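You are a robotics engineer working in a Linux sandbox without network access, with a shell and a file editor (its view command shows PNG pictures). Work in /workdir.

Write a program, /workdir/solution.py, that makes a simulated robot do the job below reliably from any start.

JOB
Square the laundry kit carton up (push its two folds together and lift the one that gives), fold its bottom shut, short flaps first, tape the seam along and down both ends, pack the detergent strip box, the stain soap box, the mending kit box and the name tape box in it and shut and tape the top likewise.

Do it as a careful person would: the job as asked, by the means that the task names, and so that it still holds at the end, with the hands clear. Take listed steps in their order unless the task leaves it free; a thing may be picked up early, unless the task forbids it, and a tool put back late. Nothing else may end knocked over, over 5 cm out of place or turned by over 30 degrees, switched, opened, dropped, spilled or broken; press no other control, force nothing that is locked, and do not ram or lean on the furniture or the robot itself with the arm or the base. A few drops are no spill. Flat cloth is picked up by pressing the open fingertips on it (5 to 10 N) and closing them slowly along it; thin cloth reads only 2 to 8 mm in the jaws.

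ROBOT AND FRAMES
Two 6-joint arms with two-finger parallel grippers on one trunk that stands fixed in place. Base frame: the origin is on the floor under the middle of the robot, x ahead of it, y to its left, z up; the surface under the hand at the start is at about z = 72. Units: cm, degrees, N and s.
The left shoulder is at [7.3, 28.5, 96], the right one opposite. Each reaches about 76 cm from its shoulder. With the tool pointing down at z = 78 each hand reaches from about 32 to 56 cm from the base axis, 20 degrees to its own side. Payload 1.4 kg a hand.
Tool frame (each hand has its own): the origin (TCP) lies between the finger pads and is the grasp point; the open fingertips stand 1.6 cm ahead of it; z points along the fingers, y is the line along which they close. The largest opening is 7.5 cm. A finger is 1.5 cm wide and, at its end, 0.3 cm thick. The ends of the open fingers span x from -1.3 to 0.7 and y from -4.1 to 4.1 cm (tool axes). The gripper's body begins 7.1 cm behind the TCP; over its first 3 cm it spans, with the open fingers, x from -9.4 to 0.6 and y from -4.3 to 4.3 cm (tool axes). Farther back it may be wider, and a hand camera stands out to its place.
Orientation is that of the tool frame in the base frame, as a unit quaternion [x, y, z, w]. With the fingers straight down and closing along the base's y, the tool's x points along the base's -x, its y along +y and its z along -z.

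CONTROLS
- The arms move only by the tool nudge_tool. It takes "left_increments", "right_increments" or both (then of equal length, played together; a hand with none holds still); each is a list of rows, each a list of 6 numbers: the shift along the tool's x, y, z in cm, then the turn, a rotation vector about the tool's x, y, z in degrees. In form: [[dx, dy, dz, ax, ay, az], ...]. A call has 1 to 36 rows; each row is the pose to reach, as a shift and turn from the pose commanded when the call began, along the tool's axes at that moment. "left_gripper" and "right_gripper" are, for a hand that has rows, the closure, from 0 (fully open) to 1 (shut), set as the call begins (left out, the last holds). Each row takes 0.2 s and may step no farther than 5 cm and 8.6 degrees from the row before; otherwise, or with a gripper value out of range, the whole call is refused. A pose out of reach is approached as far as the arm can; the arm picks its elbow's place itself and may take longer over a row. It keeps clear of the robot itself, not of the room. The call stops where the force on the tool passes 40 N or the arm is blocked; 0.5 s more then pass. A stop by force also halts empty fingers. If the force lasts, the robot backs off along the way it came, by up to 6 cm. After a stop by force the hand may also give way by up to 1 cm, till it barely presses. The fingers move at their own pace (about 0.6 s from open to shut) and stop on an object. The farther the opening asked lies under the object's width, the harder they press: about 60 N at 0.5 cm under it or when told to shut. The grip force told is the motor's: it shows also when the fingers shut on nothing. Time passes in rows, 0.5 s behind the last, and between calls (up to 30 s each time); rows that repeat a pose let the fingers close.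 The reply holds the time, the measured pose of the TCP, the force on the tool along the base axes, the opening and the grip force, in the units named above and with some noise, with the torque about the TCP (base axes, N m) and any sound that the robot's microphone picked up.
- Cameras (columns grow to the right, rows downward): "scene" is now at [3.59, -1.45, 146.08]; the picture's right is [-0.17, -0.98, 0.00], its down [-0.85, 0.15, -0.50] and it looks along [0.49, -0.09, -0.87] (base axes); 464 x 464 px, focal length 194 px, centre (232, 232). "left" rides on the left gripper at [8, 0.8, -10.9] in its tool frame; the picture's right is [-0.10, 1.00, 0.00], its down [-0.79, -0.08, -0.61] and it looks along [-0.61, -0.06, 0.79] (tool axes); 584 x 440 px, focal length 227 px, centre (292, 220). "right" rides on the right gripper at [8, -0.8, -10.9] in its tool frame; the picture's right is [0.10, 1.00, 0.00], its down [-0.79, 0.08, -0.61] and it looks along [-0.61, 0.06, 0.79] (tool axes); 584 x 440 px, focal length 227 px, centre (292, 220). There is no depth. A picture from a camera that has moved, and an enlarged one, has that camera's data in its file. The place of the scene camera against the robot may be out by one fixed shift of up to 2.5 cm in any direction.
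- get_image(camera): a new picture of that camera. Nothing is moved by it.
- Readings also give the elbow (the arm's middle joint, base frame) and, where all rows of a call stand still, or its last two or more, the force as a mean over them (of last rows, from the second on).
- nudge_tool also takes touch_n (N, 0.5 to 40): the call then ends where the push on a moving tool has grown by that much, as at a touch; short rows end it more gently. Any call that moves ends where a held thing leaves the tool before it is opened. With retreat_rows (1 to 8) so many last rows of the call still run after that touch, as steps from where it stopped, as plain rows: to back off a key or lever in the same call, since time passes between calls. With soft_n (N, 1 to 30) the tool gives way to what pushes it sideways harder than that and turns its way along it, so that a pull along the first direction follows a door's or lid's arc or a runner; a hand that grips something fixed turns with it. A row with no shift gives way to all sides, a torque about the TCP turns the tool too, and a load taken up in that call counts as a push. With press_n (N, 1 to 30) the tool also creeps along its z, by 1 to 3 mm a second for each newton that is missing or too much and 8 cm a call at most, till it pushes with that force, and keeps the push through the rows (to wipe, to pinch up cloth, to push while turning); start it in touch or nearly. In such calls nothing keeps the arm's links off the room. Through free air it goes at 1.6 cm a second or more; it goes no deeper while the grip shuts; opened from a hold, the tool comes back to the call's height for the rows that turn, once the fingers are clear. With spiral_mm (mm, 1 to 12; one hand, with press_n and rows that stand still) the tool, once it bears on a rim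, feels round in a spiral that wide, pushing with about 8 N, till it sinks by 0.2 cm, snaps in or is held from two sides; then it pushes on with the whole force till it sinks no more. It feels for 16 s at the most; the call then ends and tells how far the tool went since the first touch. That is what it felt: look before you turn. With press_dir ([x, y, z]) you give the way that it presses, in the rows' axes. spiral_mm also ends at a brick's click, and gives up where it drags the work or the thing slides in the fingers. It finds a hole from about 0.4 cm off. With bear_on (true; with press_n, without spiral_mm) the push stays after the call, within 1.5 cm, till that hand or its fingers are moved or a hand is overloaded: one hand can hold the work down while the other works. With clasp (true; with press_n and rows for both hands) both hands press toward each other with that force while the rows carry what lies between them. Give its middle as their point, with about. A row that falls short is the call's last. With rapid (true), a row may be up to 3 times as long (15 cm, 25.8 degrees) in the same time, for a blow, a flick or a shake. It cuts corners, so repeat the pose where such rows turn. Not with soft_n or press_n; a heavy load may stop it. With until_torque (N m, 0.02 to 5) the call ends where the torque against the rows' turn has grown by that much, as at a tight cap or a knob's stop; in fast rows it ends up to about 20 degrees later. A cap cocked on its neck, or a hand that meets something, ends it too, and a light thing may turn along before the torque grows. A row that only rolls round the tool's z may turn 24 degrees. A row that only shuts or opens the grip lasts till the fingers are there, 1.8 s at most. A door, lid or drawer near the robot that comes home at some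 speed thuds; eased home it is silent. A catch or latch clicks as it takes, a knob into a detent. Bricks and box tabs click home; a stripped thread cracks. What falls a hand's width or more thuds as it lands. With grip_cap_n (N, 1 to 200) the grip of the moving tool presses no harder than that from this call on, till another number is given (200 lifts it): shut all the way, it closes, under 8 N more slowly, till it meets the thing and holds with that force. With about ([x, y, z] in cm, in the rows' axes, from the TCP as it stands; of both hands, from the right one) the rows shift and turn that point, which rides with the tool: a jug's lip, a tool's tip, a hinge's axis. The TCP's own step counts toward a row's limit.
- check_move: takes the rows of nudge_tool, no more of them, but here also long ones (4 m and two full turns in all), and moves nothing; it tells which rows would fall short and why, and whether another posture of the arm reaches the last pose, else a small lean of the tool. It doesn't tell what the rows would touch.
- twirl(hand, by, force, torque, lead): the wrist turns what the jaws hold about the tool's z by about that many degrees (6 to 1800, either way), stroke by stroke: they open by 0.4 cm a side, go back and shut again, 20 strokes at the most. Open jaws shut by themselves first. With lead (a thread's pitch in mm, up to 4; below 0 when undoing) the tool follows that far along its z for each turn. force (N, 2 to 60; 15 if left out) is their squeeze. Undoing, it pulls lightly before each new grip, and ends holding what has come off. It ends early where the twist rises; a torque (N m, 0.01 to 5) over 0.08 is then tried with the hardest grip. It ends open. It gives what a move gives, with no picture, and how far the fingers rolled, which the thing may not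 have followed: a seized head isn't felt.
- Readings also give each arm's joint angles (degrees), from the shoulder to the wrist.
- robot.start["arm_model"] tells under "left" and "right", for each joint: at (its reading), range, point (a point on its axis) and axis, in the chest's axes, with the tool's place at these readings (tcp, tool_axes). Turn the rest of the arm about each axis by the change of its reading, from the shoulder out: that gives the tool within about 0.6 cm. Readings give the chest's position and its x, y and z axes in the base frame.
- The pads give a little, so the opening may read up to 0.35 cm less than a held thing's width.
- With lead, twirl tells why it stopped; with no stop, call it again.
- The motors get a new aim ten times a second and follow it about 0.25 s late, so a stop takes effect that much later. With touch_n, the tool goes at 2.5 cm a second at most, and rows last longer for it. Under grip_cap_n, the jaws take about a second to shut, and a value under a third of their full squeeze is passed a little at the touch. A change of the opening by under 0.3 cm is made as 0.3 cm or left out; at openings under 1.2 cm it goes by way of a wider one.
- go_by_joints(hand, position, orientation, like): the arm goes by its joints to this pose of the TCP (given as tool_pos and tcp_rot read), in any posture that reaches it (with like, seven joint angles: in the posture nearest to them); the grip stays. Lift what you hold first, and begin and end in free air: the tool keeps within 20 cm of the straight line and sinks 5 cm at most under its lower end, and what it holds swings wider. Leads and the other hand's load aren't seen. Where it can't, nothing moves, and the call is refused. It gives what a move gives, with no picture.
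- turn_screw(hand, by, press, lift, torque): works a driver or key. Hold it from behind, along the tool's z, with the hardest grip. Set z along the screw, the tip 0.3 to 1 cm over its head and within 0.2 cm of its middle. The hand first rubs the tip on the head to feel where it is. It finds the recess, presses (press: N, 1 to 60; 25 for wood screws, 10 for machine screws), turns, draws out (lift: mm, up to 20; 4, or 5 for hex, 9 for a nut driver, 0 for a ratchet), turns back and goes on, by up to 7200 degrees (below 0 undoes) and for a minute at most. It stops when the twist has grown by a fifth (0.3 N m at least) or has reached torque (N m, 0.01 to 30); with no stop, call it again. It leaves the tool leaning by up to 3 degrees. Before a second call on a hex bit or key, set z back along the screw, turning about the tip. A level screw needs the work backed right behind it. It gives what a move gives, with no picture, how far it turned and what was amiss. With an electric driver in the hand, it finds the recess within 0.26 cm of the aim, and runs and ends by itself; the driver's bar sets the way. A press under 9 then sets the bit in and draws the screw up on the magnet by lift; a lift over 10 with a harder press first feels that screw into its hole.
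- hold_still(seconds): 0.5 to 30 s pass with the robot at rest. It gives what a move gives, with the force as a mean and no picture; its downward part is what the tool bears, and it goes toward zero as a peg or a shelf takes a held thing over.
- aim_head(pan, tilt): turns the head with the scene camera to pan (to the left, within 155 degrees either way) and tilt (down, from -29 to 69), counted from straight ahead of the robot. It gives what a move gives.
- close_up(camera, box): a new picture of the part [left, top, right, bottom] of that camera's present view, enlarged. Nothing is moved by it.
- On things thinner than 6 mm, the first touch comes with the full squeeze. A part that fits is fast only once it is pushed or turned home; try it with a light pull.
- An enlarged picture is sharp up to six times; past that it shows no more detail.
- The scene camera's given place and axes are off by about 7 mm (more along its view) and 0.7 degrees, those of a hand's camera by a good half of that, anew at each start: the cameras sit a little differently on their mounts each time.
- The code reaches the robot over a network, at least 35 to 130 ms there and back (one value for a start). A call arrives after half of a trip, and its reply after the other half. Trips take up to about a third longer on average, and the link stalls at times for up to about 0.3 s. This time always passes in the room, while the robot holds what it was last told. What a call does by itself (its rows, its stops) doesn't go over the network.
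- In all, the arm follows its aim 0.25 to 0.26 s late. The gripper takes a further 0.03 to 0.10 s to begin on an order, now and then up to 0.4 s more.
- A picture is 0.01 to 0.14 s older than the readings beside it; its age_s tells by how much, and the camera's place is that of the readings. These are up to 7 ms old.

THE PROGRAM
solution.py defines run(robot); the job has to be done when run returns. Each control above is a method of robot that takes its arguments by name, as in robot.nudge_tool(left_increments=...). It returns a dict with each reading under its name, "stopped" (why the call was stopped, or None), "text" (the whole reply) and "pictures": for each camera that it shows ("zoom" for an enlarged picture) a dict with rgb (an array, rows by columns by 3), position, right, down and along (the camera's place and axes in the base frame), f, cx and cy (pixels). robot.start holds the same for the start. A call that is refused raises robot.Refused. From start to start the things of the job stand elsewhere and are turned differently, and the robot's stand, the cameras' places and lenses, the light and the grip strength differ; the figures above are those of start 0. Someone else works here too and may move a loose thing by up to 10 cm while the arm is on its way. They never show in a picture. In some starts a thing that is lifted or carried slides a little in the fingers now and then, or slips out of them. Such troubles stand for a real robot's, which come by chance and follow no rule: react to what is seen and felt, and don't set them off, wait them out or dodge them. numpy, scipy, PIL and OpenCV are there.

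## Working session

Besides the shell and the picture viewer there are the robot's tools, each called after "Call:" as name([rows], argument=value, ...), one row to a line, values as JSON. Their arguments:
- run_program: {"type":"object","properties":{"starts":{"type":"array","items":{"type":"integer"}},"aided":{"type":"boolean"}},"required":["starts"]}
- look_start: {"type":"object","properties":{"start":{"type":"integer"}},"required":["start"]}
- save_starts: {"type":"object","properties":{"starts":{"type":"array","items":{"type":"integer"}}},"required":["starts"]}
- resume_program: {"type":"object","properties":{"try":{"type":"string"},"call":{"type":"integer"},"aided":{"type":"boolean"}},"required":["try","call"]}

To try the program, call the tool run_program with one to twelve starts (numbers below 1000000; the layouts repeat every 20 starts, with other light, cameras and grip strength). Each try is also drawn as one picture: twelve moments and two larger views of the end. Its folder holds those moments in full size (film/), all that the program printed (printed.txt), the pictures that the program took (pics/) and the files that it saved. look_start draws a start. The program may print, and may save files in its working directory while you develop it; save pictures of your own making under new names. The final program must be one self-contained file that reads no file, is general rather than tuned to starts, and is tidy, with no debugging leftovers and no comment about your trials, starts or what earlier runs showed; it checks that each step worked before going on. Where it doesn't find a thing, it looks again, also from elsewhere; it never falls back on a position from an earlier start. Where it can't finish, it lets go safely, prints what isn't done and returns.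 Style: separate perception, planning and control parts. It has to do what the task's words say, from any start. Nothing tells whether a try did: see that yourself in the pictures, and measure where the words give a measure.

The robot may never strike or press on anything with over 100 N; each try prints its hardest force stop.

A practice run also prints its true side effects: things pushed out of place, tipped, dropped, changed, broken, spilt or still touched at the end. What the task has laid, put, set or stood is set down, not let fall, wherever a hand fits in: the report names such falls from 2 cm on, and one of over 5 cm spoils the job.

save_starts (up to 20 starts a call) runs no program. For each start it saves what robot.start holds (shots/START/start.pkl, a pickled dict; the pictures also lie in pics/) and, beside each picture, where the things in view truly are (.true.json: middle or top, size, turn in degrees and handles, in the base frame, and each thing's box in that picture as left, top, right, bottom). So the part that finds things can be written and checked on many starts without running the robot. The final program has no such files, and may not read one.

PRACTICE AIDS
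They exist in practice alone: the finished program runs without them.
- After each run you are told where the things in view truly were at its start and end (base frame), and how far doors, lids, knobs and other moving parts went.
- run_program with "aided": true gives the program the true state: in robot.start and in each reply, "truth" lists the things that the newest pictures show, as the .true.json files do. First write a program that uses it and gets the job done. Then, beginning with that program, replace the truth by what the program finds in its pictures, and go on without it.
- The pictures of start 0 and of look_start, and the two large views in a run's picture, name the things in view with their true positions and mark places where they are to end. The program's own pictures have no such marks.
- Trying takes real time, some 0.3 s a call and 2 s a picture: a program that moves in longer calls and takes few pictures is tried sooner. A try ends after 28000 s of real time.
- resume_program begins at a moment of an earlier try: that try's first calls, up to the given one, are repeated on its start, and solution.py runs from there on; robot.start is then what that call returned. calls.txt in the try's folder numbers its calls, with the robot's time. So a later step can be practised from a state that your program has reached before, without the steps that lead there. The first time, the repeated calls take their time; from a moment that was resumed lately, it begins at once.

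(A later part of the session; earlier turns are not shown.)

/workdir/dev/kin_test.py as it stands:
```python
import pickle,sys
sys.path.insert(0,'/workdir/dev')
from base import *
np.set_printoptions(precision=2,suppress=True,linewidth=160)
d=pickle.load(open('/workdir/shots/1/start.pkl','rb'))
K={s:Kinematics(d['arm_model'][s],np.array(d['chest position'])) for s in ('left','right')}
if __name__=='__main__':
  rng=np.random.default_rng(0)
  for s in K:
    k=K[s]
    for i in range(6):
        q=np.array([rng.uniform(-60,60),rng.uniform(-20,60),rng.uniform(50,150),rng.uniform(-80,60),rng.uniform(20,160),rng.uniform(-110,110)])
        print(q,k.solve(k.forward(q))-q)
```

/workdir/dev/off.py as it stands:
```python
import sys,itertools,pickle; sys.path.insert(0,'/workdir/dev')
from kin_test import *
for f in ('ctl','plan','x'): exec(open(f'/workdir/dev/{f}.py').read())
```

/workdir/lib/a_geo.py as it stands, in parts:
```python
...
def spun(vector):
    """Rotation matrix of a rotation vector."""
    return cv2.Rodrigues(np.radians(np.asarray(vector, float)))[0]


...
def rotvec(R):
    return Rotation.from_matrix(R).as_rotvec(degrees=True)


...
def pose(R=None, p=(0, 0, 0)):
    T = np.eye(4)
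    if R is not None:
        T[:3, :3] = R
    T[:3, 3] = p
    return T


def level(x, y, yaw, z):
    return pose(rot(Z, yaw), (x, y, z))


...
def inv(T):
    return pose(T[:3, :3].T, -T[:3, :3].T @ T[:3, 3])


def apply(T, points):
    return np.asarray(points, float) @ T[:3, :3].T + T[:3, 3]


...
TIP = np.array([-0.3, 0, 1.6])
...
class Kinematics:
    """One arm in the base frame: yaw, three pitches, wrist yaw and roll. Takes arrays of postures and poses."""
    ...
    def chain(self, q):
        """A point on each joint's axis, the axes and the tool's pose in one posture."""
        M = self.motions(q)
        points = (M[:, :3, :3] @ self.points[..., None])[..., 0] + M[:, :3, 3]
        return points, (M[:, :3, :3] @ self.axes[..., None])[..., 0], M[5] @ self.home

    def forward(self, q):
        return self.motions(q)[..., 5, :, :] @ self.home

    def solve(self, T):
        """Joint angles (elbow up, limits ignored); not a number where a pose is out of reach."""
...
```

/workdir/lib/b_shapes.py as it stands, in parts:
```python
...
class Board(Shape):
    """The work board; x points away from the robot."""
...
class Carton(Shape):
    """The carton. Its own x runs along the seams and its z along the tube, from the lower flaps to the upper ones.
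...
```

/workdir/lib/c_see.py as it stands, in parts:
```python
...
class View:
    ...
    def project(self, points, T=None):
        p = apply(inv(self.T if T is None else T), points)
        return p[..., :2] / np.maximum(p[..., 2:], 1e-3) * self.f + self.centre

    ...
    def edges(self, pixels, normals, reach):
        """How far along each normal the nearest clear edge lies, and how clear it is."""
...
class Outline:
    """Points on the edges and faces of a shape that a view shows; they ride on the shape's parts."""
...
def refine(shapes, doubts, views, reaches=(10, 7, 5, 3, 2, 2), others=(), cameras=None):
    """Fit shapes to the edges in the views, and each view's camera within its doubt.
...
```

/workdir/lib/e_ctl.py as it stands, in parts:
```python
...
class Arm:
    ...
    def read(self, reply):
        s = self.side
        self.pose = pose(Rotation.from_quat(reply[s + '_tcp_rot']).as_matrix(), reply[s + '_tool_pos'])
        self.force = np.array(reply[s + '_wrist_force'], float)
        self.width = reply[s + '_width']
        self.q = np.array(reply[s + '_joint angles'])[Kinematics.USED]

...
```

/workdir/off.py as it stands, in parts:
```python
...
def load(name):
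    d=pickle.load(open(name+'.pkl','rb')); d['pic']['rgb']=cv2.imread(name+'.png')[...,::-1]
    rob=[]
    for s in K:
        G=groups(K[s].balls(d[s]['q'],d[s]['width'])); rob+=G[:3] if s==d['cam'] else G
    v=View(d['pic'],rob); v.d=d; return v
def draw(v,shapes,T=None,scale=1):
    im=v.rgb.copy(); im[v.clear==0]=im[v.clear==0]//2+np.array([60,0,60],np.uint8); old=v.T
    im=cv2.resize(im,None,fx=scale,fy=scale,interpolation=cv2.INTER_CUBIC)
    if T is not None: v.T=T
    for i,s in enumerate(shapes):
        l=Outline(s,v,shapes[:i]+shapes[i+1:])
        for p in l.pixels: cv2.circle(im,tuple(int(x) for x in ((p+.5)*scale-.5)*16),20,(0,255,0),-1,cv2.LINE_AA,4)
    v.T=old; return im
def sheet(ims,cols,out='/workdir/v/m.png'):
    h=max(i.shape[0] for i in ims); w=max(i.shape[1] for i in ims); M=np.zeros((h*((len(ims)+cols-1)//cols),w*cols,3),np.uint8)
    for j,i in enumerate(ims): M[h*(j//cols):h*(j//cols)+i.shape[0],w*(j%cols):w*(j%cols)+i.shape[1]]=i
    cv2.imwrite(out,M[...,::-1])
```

View /workdir/v/m.png

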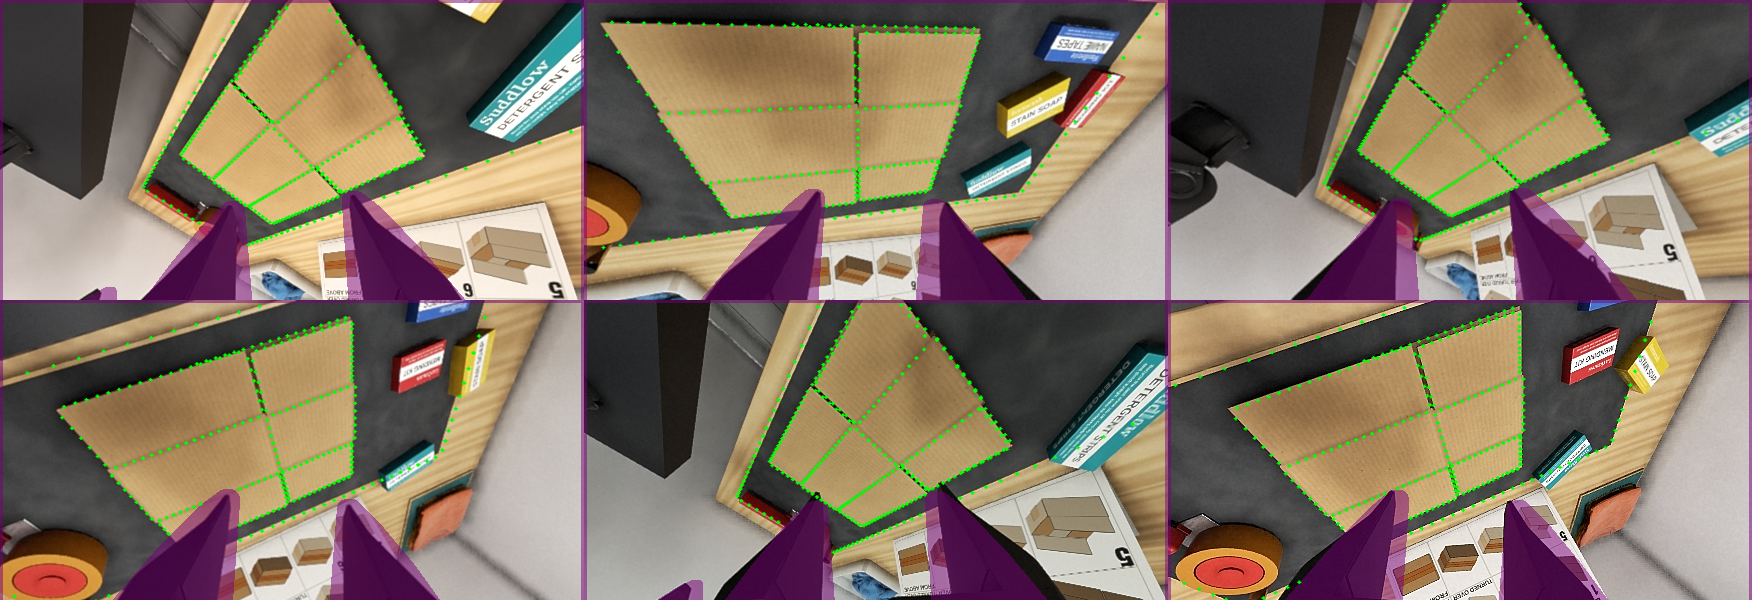

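```bash
cd /workdir; cat > t_cam2.py <<'E'
exec(open('/workdir/off.py').read())
from scipy.optimize import least_squares
D=pickle.load(open('cam.pkl','rb'))
for run in ('066_start38','066_start33','066_start25'):
  d=pickle.load(open(f'shots/{run[-2:]}/start.pkl','rb'))
  for s in ('left','right'):
    k=Kinematics(d['arm_model'][s],np.array(d['chest position']))
    R=[r for r in D if r[0]==run and r[1]==s]
    def pred(p,r,mode):
        q=k.solve(r[3]); dq=p[:6].copy()
        if mode>=2:
            pts,ax,tool=k.chain(q); tq=np.cross(ax,apply(tool,[-3,0,-10])-pts)@(-Z)/10
            dq=dq+p[12:18]*tq
        if mode>=3: dq=dq+p[18:24]*np.tanh((k.solve(r[6])-q)/.3)
        tool=k.forward(q+dq)@inv(k.forward(q))@r[3]
        return tool@inv(r[3])@r[4]@pose(spun(p[9:12]),p[6:9]),tool
    def res(p,mode):
        o=[]
        for r in R:
            T,_=pred(p,r,mode); o+=[*(T[:3,3]-r[5][:3,3])/.25,*rotvec(T[:3,:3]@r[5][:3,:3].T)/.3]
        return np.r_[o,p[:6]/3,p[6:9]/.25,p[9:12]/.3,p[12:18]/2,p[18:]/.5]
    for mode in (1,2,3):
        f=least_squares(res,np.zeros(24),args=(mode,),loss='soft_l1'); e=f.fun[:6*len(R)].reshape(-1,6)*([.25]*3+[.3]*3); p=f.x
        tip=np.array([apply(pred(p,r,mode)[1],TIP)-apply(r[3],TIP) for r in R])
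        print(run[-2:],s[0],mode,'rms',np.sqrt((e**2).mean(0)),'dq',p[:6].round(1),*(('m',p[6:12].round(1),'tip',tip.mean(0).round(1),tip.std(0).round(1)) if mode==1 else (p[12:18].round(1) if mode==2 else p[18:].round(1),)))
E
python3 t_cam2.py
```

```text
38 l 1 rms [0.39 0.24 0.46 0.41 0.4  0.31] dq [ 0.5 -1.7  3.4 -3.6  0.4  2.4] m [-0.2 -0.  -0.3  0.5  0.5  0.4] tip [-0.2 -0.2 -0.5] [0.1 0.1 0.2]
38 l 2 rms [0.38 0.24 0.43 0.39 0.43 0.29] dq [ 0.5 -1.8  6.  -3.8  0.4  2.4] [-0.   0.  -0.9  0.7 -0.9  1.3]
38 l 3 rms [0.35 0.24 0.42 0.35 0.45 0.26] dq [ 0.5 -1.5  5.4 -3.9  0.4  2.5] [-0.2  0.1  0.1  0.2 -0.  -0.3]
38 r 1 rms [0.62 0.35 0.62 0.54 0.84 0.43] dq [ 2.  -1.7  5.3 -6.8  2.8  1.7] m [ 0.5  0.3 -0.4 -0.3 -0.9 -1.2] tip [ 0.3  0.5 -1.3] [0.3 0.2 0.2]
38 r 2 rms [0.62 0.36 0.61 0.32 0.89 0.41] dq [ 2.  -2.1  5.  -6.9  2.8  1.6] [ 0.   0.2  0.1 -0.  -2.4  0.3]
38 r 3 rms [0.6  0.36 0.62 0.32 0.88 0.39] dq [ 2.  -2.1  5.  -6.8  2.8  1.7] [-0.1  0.2 -0.  -0.2 -0.1  0.1]
33 l 1 rms [0.44 0.53 0.37 0.57 0.61 0.29] dq [ 1.1 -3.2  6.1 -6.6 -0.4  0. ] m [ 0.1  0.  -0.4  0.1  0.3  0.1] tip [-0.6 -0.6 -0.5] [0.1 0.2 0.3]
33 l 2 rms [0.4  0.64 0.27 0.45 0.47 0.24] dq [ 1.  -6.   0.8 -7.2 -0.1  0.1] [ 0.   0.7  2.   2.  -1.3  0.9]
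33 l 3 rms [0.4  0.63 0.26 0.43 0.45 0.25] dq [ 1.  -6.2  0.9 -7.2 -0.2  0.1] [ 0.1 -0.1 -0.2 -0.1  0.1  0. ]
33 r 1 rms [0.74 0.23 0.53 0.56 1.48 0.32] dq [ 0.8 -0.2  2.5 -2.9  0.8  0.7] m [ 0.1  0.  -0.8  0.2  0.2  0.1] tip [-0.1  0.1 -1. ] [0.1 0.  0.1]
33 r 2 rms [0.71 0.2  0.42 0.42 1.31 0.26] dq [ 0.8 -0.6 -4.3 -3.2  0.9  0.8] [-0.   0.3  2.8 -4.2 -1.1  3.8]
33 r 3 rms [0.7  0.2  0.43 0.49 1.26 0.27] dq [ 0.8 -0.5 -4.5 -3.4  0.8  0.8] [-0.3  0.2  0.1 -0.2  0.1 -0.1]
25 l 1 rms [0.32 0.19 0.26 0.29 0.21 0.21] dq [ 0.5 -1.2  3.4 -1.7  1.4  0.4] m [-0.1  0.3  0.1 -0.1 -0.3 -0.1] tip [-0.3  0.6 -0.8] [0.1 0.1 0.1]
25 l 2 rms [0.31 0.21 0.24 0.25 0.23 0.19] dq [ 0.5 -1.7  0.5 -1.6  1.5  0.5] [ 0.   0.1  1.  -0.2 -0.5  0.6]
25 l 3 rms [0.3  0.2  0.22 0.26 0.22 0.18] dq [ 0.5 -1.6  0.9 -1.7  1.5  0.5] [-0.2 -0.2 -0.   0.1 -0.  -0.1]
25 r 1 rms [0.51 0.23 0.22 0.34 0.76 0.27] dq [ 0.7 -0.6  1.9 -2.8  0.9 -1.2] m [ 0.9 -0.1 -1.4 -0.5 -0.2 -0.5] tip [ 0.2  0.1 -0.6] [0.1 0.2 0.1]
25 r 2 rms [0.51 0.28 0.17 0.23 0.65 0.25] dq [ 0.6 -1.7  4.4 -2.6  1.1 -1.3] [ 0.   0.3 -1.   3.6 -1.2  0.8]
25 r 3 rms [0.52 0.25 0.19 0.22 0.64 0.23] dq [ 0.8 -1.9  4.6 -2.7  1.1 -1.2] [-0.  -0.3 -0.  -0.2  0.2  0.1]
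```

```bash
cd /workdir; cat > t_cam3.py <<'E'
exec(open('/workdir/off.py').read())
D=pickle.load(open('cam.pkl','rb')); ims=[]
for run,n in (('066_start38','r2'),('066_start33','r1')):
    T=pickle.load(open(f'runs/{run}/truth.pkl','rb')); b=T['black work board']; c=T['laundry kit carton']
    B=Board(*b['centre'][:2],b['yaw']+90); F=level(*c['centre'][:2],c['yaw']+90,0)
    C=Carton(*apply(F,[0,-7.5,0])[:2],c['yaw']+180,'lying',spread=2)
    v=load(f'runs/{run}/{n}'); r=[r for r in D if r[0]==run and r[1]=='right'][int(n[1:])]
    ims.append(draw(v,[B,C],r[5],3)[:690])
sheet(ims,1)
E
python3 t_cam3.py
```

```text
(no output)
```

View /workdir/v/m.png

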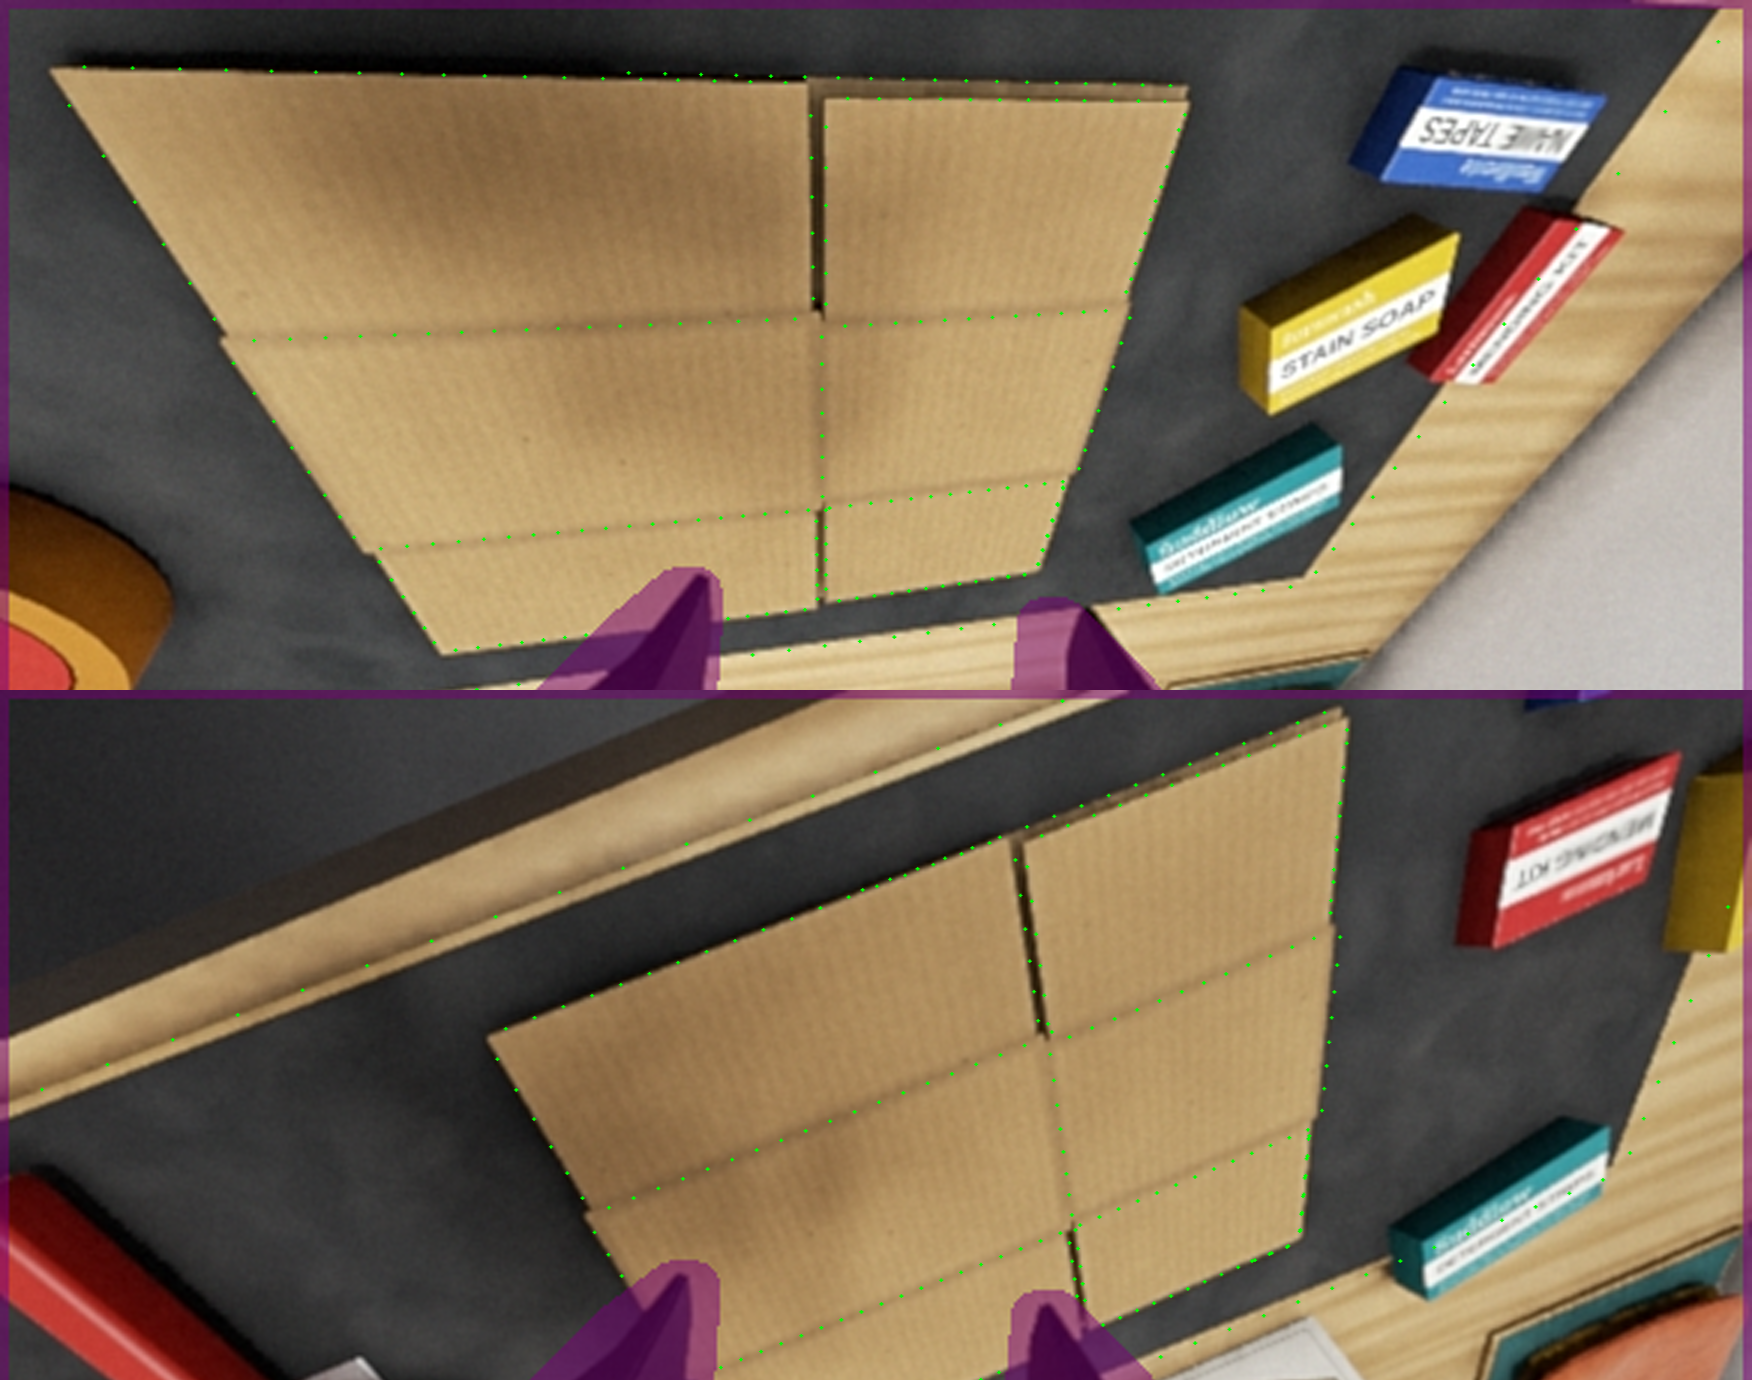

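```bash
cd /workdir; cat > t_cam.py <<'E'
exec(open('/workdir/off.py').read())
class B2(Board):
    def parts(self):
        T,h=Board.parts(self); return T,np.array([[self['hx'],self['hy'],.01]])
class C2(Carton):
    def parts(self):
        T,h=Carton.parts(self); h=h.copy()
        h[[0,2],0]=self['ws']; h[[1,3],0]=self['wl']; h[4::2,0]=self['fs']; h[5::2,0]=self['fl']; return T,h
out=[]; ims=[]
for run in ('066_start38','066_start33','066_start25'):
    T=pickle.load(open(f'runs/{run}/truth.pkl','rb')); b=T['black work board']; c=T['laundry kit carton']
    B=B2(*b['centre'][:2],b['yaw']+90,hx=16.4,hy=43.4); F=level(*c['centre'][:2],c['yaw']+90,0)
    C=C2(*apply(F,[0,-7.5,0])[:2],c['yaw']+180,'lying',spread=2,ws=7.6,wl=11.1,fs=7.2,fl=10.8)
    V=[load(f'runs/{run}/{s}{i}') for s in 'lr' for i in range(14)]; P=[]
    for v in V:
        v.doubt=np.array([1,1,1,5,5,5.]); P+=refine([B,C],[{},{}],[v],(25,25,18,12,8,5,3))[1]; v.doubt=np.array([3,3,3,8,8,8.])
    (B,C),P=refine([B,C],[dict(hx=1,hy=1),dict(x=.3,y=.3,yaw=.5,ws=.3,wl=.3,fs=.3,fl=.3)],V,(5,4,3,3,2,2),cameras=P)
    print({k:round(x,2) for k,x in {**B.values,**C.values}.items() if abs(x)>0},apply(F,[0,-7.5,0]),c['yaw'])
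    for v,T1 in zip(V,P):
        s=v.d['cam']; out.append((run,s,v.d[s]['q'],v.d[s]['pose'],v.T,T1,v.d[s]['aim']))
pickle.dump(out,open('cam.pkl','wb'))
E
python3 t_cam.py; python3 t_cam2.py
```

```text
{'x': np.float64(39.04), 'y': np.float64(-5.16), 'yaw': np.float64(88.88), 'hx': np.float64(16.4), 'hy': np.float64(43.4), 'spread': 2, 'ws': np.float64(7.6), 'wl': np.float64(11.1), 'fs': np.float64(7.2), 'fl': np.float64(10.8)} [38.87 -5.2   0.  ] -91.0
{'x': np.float64(34.11), 'y': np.float64(-15.56), 'yaw': np.float64(88.95), 'hx': np.float64(16.4), 'hy': np.float64(43.4), 'spread': 2, 'ws': np.float64(7.6), 'wl': np.float64(11.1), 'fs': np.float64(7.2), 'fl': np.float64(10.8)} [ 33.97 -15.6    0.  ] -91.0
{'x': np.float64(39.87), 'y': np.float64(-17.96), 'yaw': np.float64(91.9), 'hx': np.float64(16.4), 'hy': np.float64(43.4), 'spread': 2, 'ws': np.float64(7.6), 'wl': np.float64(11.1), 'fs': np.float64(7.2), 'fl': np.float64(10.8)} [ 39.56 -17.8    0.  ] -88.0
38 l 1 rms [0.53 0.13 0.32 0.17 0.8  0.13] dq [ 0.3  0.7  0.8 -2.1  0.4  2.4] m [ 0.1 -0.1 -0.5  0.1  0.1 -0. ] tip [ 0.2 -0.5 -0.6] [0.1 0.1 0.1]
38 l 2 rms [0.53 0.14 0.3  0.19 0.79 0.12] dq [ 0.3  0.1  1.2 -2.1  0.4  2.4] [ 0.   0.1 -0.2  0.3 -0.2  0.8]
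38 l 3 rms [0.53 0.14 0.3  0.17 0.76 0.13] dq [ 0.3  0.3  1.3 -2.1  0.4  2.4] [-0.   0.   0.1 -0.  -0.2 -0.1]
38 r 1 rms [0.51 0.23 0.27 0.13 0.82 0.16] dq [ 1.4  0.   0.9 -2.9  2.5  1. ] m [-0.3 -0.3  0.  -0.6 -0.1  0. ] tip [ 0.7  0.5 -0.2] [0.2 0.3 0.2]
38 r 2 rms [0.49 0.24 0.27 0.16 0.73 0.16] dq [ 1.5 -1.2  0.4 -2.8  2.5  1.1] [-0.   0.4  0.1  0.5  0.7  0.3]
38 r 3 rms [0.46 0.26 0.29 0.19 0.57 0.13] dq [ 1.5 -1.8  0.2 -2.5  2.5  1.1] [-0.1 -0.4 -0.3 -0.4  0.2  0. ]
33 l 1 rms [0.23 0.32 0.25 0.31 0.33 0.18] dq [ 1.1 -0.7  2.7 -4.5 -0.5 -0. ] m [ 0.4  0.  -0.6 -0.3  0.1 -0. ] tip [-0.3 -1.1 -0.5] [0.2 0.1 0.1]
33 l 2 rms [0.22 0.34 0.24 0.24 0.37 0.19] dq [ 1.1 -0.7 -0.3 -4.7 -0.4 -0. ] [-0.   0.   1.1  0.2 -0.4  0.1]
33 l 3 rms [0.21 0.33 0.24 0.24 0.36 0.17] dq [ 1.1 -0.7 -0.2 -4.7 -0.5 -0. ] [ 0.1 -0.1 -0.1 -0.1  0.1 -0.1]
33 r 1 rms [0.35 0.08 0.14 0.23 0.62 0.15] dq [ 0.1  0.2  0.9 -1.4  0.1  0.2] m [ 0.1 -0.3 -0.4  0.2  0.1  0. ] tip [ 0.1  0.1 -0.5] [0.1 0.  0. ]
33 r 2 rms [0.36 0.08 0.13 0.15 0.56 0.1 ] dq [ 0.  -0.6  0.7 -1.3  0.3  0.1] [-0.   0.3  0.1  0.4 -1.4  1.9]
33 r 3 rms [0.37 0.08 0.13 0.14 0.52 0.09] dq [ 0.1 -0.8  0.8 -1.4  0.3  0.2] [-0.  -0.2 -0.1  0.1  0.1 -0. ]
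25 l 1 rms [0.3  0.12 0.21 0.13 0.44 0.13] dq [-0.1  1.7 -1.4  1.2  0.8  0.2] m [-0.1  0.3  0.  -0.1 -0.3 -0.1] tip [ 0.3  0.1 -0.6] [0.  0.1 0.2]
25 l 2 rms [0.3  0.12 0.21 0.14 0.43 0.13] dq [-0.1  1.6 -2.   1.2  0.8  0.2] [ 0.   0.   0.2  0.   0.5 -0.1]
25 l 3 rms [0.3  0.12 0.2  0.13 0.44 0.1 ] dq [-0.1  1.5 -1.2  1.2  0.8  0.3] [-0.2 -0.1  0.  -0.  -0.   0. ]
25 r 1 rms [0.43 0.2  0.19 0.36 0.71 0.21] dq [ 0.   0.1  1.  -2.3  0.5 -2. ] m [ 0.6 -0.1 -1.2 -0.3 -0.1 -0.2] tip [ 0.5 -0.1 -0.5] [0.1 0.2 0.1]
25 r 2 rms [0.42 0.21 0.2  0.28 0.68 0.14] dq [-0.  -0.4  0.5 -2.2  0.6 -2. ] [-0.   0.2  0.2  0.8 -1.   2.3]
25 r 3 rms [0.44 0.2  0.21 0.27 0.67 0.12] dq [ 0.  -0.4  0.8 -2.3  0.7 -2. ] [-0.1 -0.2 -0.   0.1  0.  -0. ]
```

```bash
cd /workdir; cat > t_cam.py <<'E'
exec(open('/workdir/off.py').read())
dim=dict(hx=16.4,hy=43.4,ws=7.6,wl=11.1,fs=7.2,fl=10.8,L=3.85)
class B2(Board):
    def parts(self):
        T,h=Board.parts(self); return T,np.array([[dim['hx'],dim['hy'],.01]])
class C2(Carton):
    def parts(self):
        T,h=Carton.parts(self); h=h.copy()
        h[[0,2],0]=dim['ws']; h[[1,3],0]=dim['wl']; h[4::2,0]=dim['fs']; h[5::2,0]=dim['fl']; return T,h
S={}
for run in ('066_start38','066_start33','066_start25'):
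    T=pickle.load(open(f'runs/{run}/truth.pkl','rb')); b=T['black work board']; c=T['laundry kit carton']
    B=B2(*b['centre'][:2],b['yaw']+90); F=level(*c['centre'][:2],c['yaw']+90,0)
    C=C2(*apply(F,[0,-7.5,0])[:2],c['yaw']+180,'lying',spread=2)
    V=[load(f'runs/{run}/{s}{i}') for s in 'lr' for i in range(14)]; P=[]
    for v in V:
        v.doubt=np.array([1,1,1,5,5,5.]); P+=refine([B,C],[{},{}],[v],(25,25,18,12,8,5,3))[1]; v.doubt=np.array([3,3,3,8,8,8.])
    S[run]=[B,C,V,P]
for it in range(5):
    acc={}; out=[]
    for run,(B,C,V,P) in S.items():
        (B,C),P=refine([B,C],[{},dict(x=.3,y=.3,yaw=.5)],V,(4,3,2),cameras=P); S[run]=[B,C,V,P]
        for v,T1 in zip(V,P):
            s=v.d['cam']; out.append((run,s,v.d[s]['q'],v.d[s]['pose'],v.T,T1,v.d[s]['aim'])); T0=v.T; v.T=T1
            for sh,o in ((B,C),(C,B)):
                l=Outline(sh,v,[o])
                if not len(l.points): continue
                off,cl=v.edges(l.pixels,l.normals,5); Tp=sh.parts()[0][l.edge[:,0].astype(int)]
                for j in np.where(cl>.55)[0]:
                    i=int(l.edge[j,0]); k=int(np.argmax(abs(l.edge[j,7:]))); d=Tp[j,:3,k]*np.sign(l.edge[j,7+k])
                    g=(v.project(l.points[j]+.1*d)-l.pixels[j])@l.normals[j]/.1
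                    if g<2.5: continue
                    key=('hx','hy')[k] if sh is B else (('ws','wl')[i%2] if i<4 else ('fs','fl')[i%2]) if k==0 else ('len',i%2,i>=4)
                    acc.setdefault(key,[]).append(off[j]/g)
            v.T=T0
    print({k:(round(float(np.median(a)),2),len(a)) for k,a in acc.items()})
    for k in dim:
        if k in acc: dim[k]+=float(np.median(acc[k]))
print(dim)
pickle.dump(out,open('cam.pkl','wb'))
E
python3 t_cam.py; python3 t_cam2.py | grep ' [12] rms'
```

```text
{'hx': (0.03, 3161), ('len', 0, False): (0.08, 80), 'ws': (-0.01, 557), ('len', 1, False): (0.07, 134), 'wl': (-0.01, 667), ('len', 0, True): (-0.01, 1758), 'fs': (0.01, 1711), ('len', 1, True): (-0.02, 4132), 'fl': (-0.06, 1910), 'hy': (0.01, 342)}
{'hx': (0.02, 3145), ('len', 0, False): (0.04, 80), 'ws': (-0.01, 558), ('len', 1, False): (0.08, 128), 'wl': (-0.01, 666), ('len', 0, True): (-0.01, 1757), 'fs': (0.0, 1717), ('len', 1, True): (-0.01, 4123), 'fl': (-0.03, 1860), 'hy': (0.01, 341)}
{'hx': (0.01, 3136), ('len', 0, False): (0.01, 81), 'ws': (-0.0, 565), ('len', 1, False): (0.11, 125), 'wl': (-0.01, 663), ('len', 0, True): (-0.01, 1756), 'fs': (0.0, 1729), ('len', 1, True): (-0.01, 4120), 'fl': (-0.02, 1817), 'hy': (0.0, 338)}
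{'hx': (0.01, 3131), ('len', 0, False): (0.02, 80), 'ws': (-0.0, 563), ('len', 1, False): (0.11, 119), 'wl': (-0.01, 652), ('len', 0, True): (-0.01, 1755), 'fs': (0.0, 1737), ('len', 1, True): (-0.01, 4108), 'fl': (-0.01, 1815), 'hy': (0.0, 337)}
{'hx': (0.01, 3126), ('len', 0, False): (0.01, 80), 'ws': (-0.0, 584), ('len', 1, False): (0.1, 116), 'wl': (-0.01, 654), ('len', 0, True): (-0.01, 1754), 'fs': (-0.0, 1749), ('len', 1, True): (-0.01, 4119), 'fl': (-0.01, 1815), 'hy': (-0.0, 336)}
{'hx': 16.48231821516417, 'hy': 43.4175962795497, 'ws': 7.578841445467956, 'wl': 11.049609229417294, 'fs': 7.205186161913367, 'fl': 10.68267739524929, 'L': 3.85}
38 l 1 rms [0.41 0.11 0.32 0.24 0.62 0.15] dq [ 0.5  0.2  1.7 -2.8  0.7  2.5] m [-0.  -0.1 -0.5  0.1  0.1  0. ] tip [ 0.1 -0.4 -0.8] [0.1 0.1 0.1]
38 l 2 rms [0.41 0.13 0.31 0.21 0.58 0.14] dq [ 0.5 -0.9  1.2 -2.7  0.7  2.6] [ 0.   0.3  0.2  0.1 -0.8  0.6]
38 r 1 rms [0.48 0.26 0.26 0.12 0.75 0.17] dq [ 1.5 -0.5  1.7 -3.5  2.6  1.1] m [-0.2 -0.2  0.  -0.6 -0.1 -0. ] tip [ 0.5  0.4 -0.4] [0.2 0.3 0.2]
38 r 2 rms [0.44 0.29 0.25 0.2  0.62 0.17] dq [ 1.6 -2.3  0.4 -3.3  2.7  1.2] [0.  0.6 0.4 0.5 0.6 0.3]
33 l 1 rms [0.26 0.37 0.24 0.41 0.3  0.16] dq [ 1.3 -1.   3.2 -4.9 -0.3  0.2] m [ 0.3  0.  -0.6 -0.3  0.2  0. ] tip [-0.5 -1.1 -0.6] [0.2 0.1 0.1]
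33 l 2 rms [0.23 0.42 0.2  0.3  0.35 0.18] dq [ 1.3 -1.7 -0.4 -5.2 -0.1  0.2] [-0.   0.2  1.3  0.7 -0.6  0.2]
33 r 1 rms [0.31 0.1  0.16 0.28 0.52 0.16] dq [ 0.2 -0.5  2.  -2.1  0.2  0.2] m [ 0.1 -0.2 -0.5  0.2  0.1  0. ] tip [-0.1 -0.  -0.6] [0.1 0.  0. ]
33 r 2 rms [0.33 0.11 0.14 0.15 0.44 0.1 ] dq [ 0.1 -1.4  2.  -2.   0.4  0.1] [-0.   0.4 -0.   0.5 -1.8  1.9]
25 l 1 rms [0.31 0.1  0.24 0.15 0.44 0.12] dq [ 0.1  1.6 -0.9  0.8  0.9  0.4] m [-0.2  0.3  0.  -0.2 -0.2 -0.1] tip [ 0.2  0.1 -0.7] [0.  0.1 0.2]
25 l 2 rms [0.31 0.1  0.23 0.14 0.45 0.12] dq [ 0.1  1.6 -1.7  0.8  1.   0.4] [ 0.  -0.   0.3 -0.  -0.1  0. ]
25 r 1 rms [0.59 0.18 0.19 0.32 0.88 0.18] dq [ 0.2 -0.4  1.4 -2.4  0.6 -1.8] m [ 0.5 -0.1 -1.1 -0.3 -0.1 -0.2] tip [ 0.3 -0.1 -0.5] [0.1 0.2 0.1]
25 r 2 rms [0.61 0.18 0.2  0.23 0.81 0.11] dq [ 0.2 -1.2  1.9 -2.3  0.8 -1.8] [ 0.   0.3 -0.2  1.4 -1.   1.7]
```

```bash
cd /workdir; python3 - <<'E'
s=open('t_cam2.py').read()
s=s.replace("for mode in (1,2,3):","for mode in (1,):").replace("loss='soft_l1'","loss='cauchy'")
s+="""
        print('   ex',e[:,0].round(1),'\\n   ey',e[:,4].round(1))
"""
exec(s)
E
```

```text
38 l 1 rms [0.43 0.12 0.34 0.26 0.63 0.14] dq [ 0.5  0.1  2.  -3.1  0.7  2.6] m [-0.1 -0.  -0.5  0.1  0.1  0.1] tip [ 0.1 -0.4 -0.9] [0.1 0.1 0.1]
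   ex [ 0.1  0.6  0.1  0.3  0.  -0.1  0.3  0.  -1.  -0.7 -0.7  0.1  0.1  0.2] 
   ey [ 0.3  0.4  0.7  0.5 -0.4 -0.   0.1 -0.2 -1.7 -1.1 -0.5  0.2  0.2  0.3]
38 r 1 rms [0.52 0.25 0.29 0.14 0.81 0.17] dq [ 1.6 -0.7  2.3 -3.9  2.7  1.1] m [-0.2 -0.2  0.  -0.5 -0.2 -0. ] tip [ 0.5  0.4 -0.5] [0.2 0.3 0.2]
   ex [-0.1 -0.5  0.2 -0.1 -0.3 -1.   0.1  0.3 -1.3  0.5  0.3  0.4  0.1  0.5] 
   ey [-0.4 -1.   0.1 -0.1 -0.7 -1.6  0.3  0.3 -1.9  0.2  0.3  0.3 -0.4  1. ]
33 l 1 rms [0.23 0.39 0.24 0.41 0.33 0.17] dq [ 1.3 -0.9  3.5 -5.3 -0.1  0.2] m [ 0.2  0.1 -0.8 -0.4  0.1  0. ] tip [-0.4 -1.2 -0.8] [0.2 0.1 0.1]
   ex [ 0.   0.3  0.2  0.1  0.5 -0.  -0.1  0.4  0.2 -0.   0.  -0.2 -0.2  0.2] 
   ey [ 0.3  0.2 -0.5  0.  -0.1 -0.9 -0.   0.1  0.2  0.1 -0.  -0.1 -0.4  0.3]
33 r 1 rms [0.34 0.08 0.16 0.3  0.57 0.13] dq [ 0.2 -0.7  2.4 -2.5  0.1  0.2] m [ 0.2 -0.1 -0.5  0.3 -0.  -0.1] tip [-0.1 -0.  -0.7] [0.1 0.  0.1]
   ex [ 0.3 -0.1  0.1  0.   0.1 -0.  -0.6 -0.   0.1 -1.   0.2  0.1 -0.2 -0.2] 
   ey [ 0.2  0.2  0.   0.2 -0.  -0.2 -0.3  0.3  0.3 -2.   0.5  0.1 -0.1 -0.1]
25 l 1 rms [0.32 0.11 0.24 0.15 0.45 0.12] dq [ 0.1  1.5 -0.8  0.7  0.9  0.4] m [-0.2  0.3  0.  -0.1 -0.2 -0.1] tip [ 0.2  0.1 -0.7] [0.  0.1 0.2]
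   ex [-1.1  0.1  0.   0.   0.  -0.  -0.1 -0.  -0.   0.1  0.2 -0.1  0.2  0. ] 
   ey [-1.5 -0.1  0.1  0.2  0.1 -0.1 -0.3 -0.   0.2  0.1  0.3 -0.1  0.3 -0.1]
25 r 1 rms [0.62 0.18 0.16 0.32 0.99 0.14] dq [ 0.1 -0.6  2.1 -3.1  0.7 -1.9] m [ 0.6  0.  -1.2 -0.1 -0.1 -0.1] tip [ 0.3 -0.1 -0.6] [0.1 0.2 0.1]
   ex [-0.1  0.2 -0.  -0.   0.1  0.2  0.2 -0.8 -0.1  0.1 -2.  -0.8  0.   0.2] 
   ey [ 0.   0.2 -0.1 -0.1  0.3  0.2  0.3 -1.  -0.   0.1 -3.1 -1.7  0.   0.2]
```

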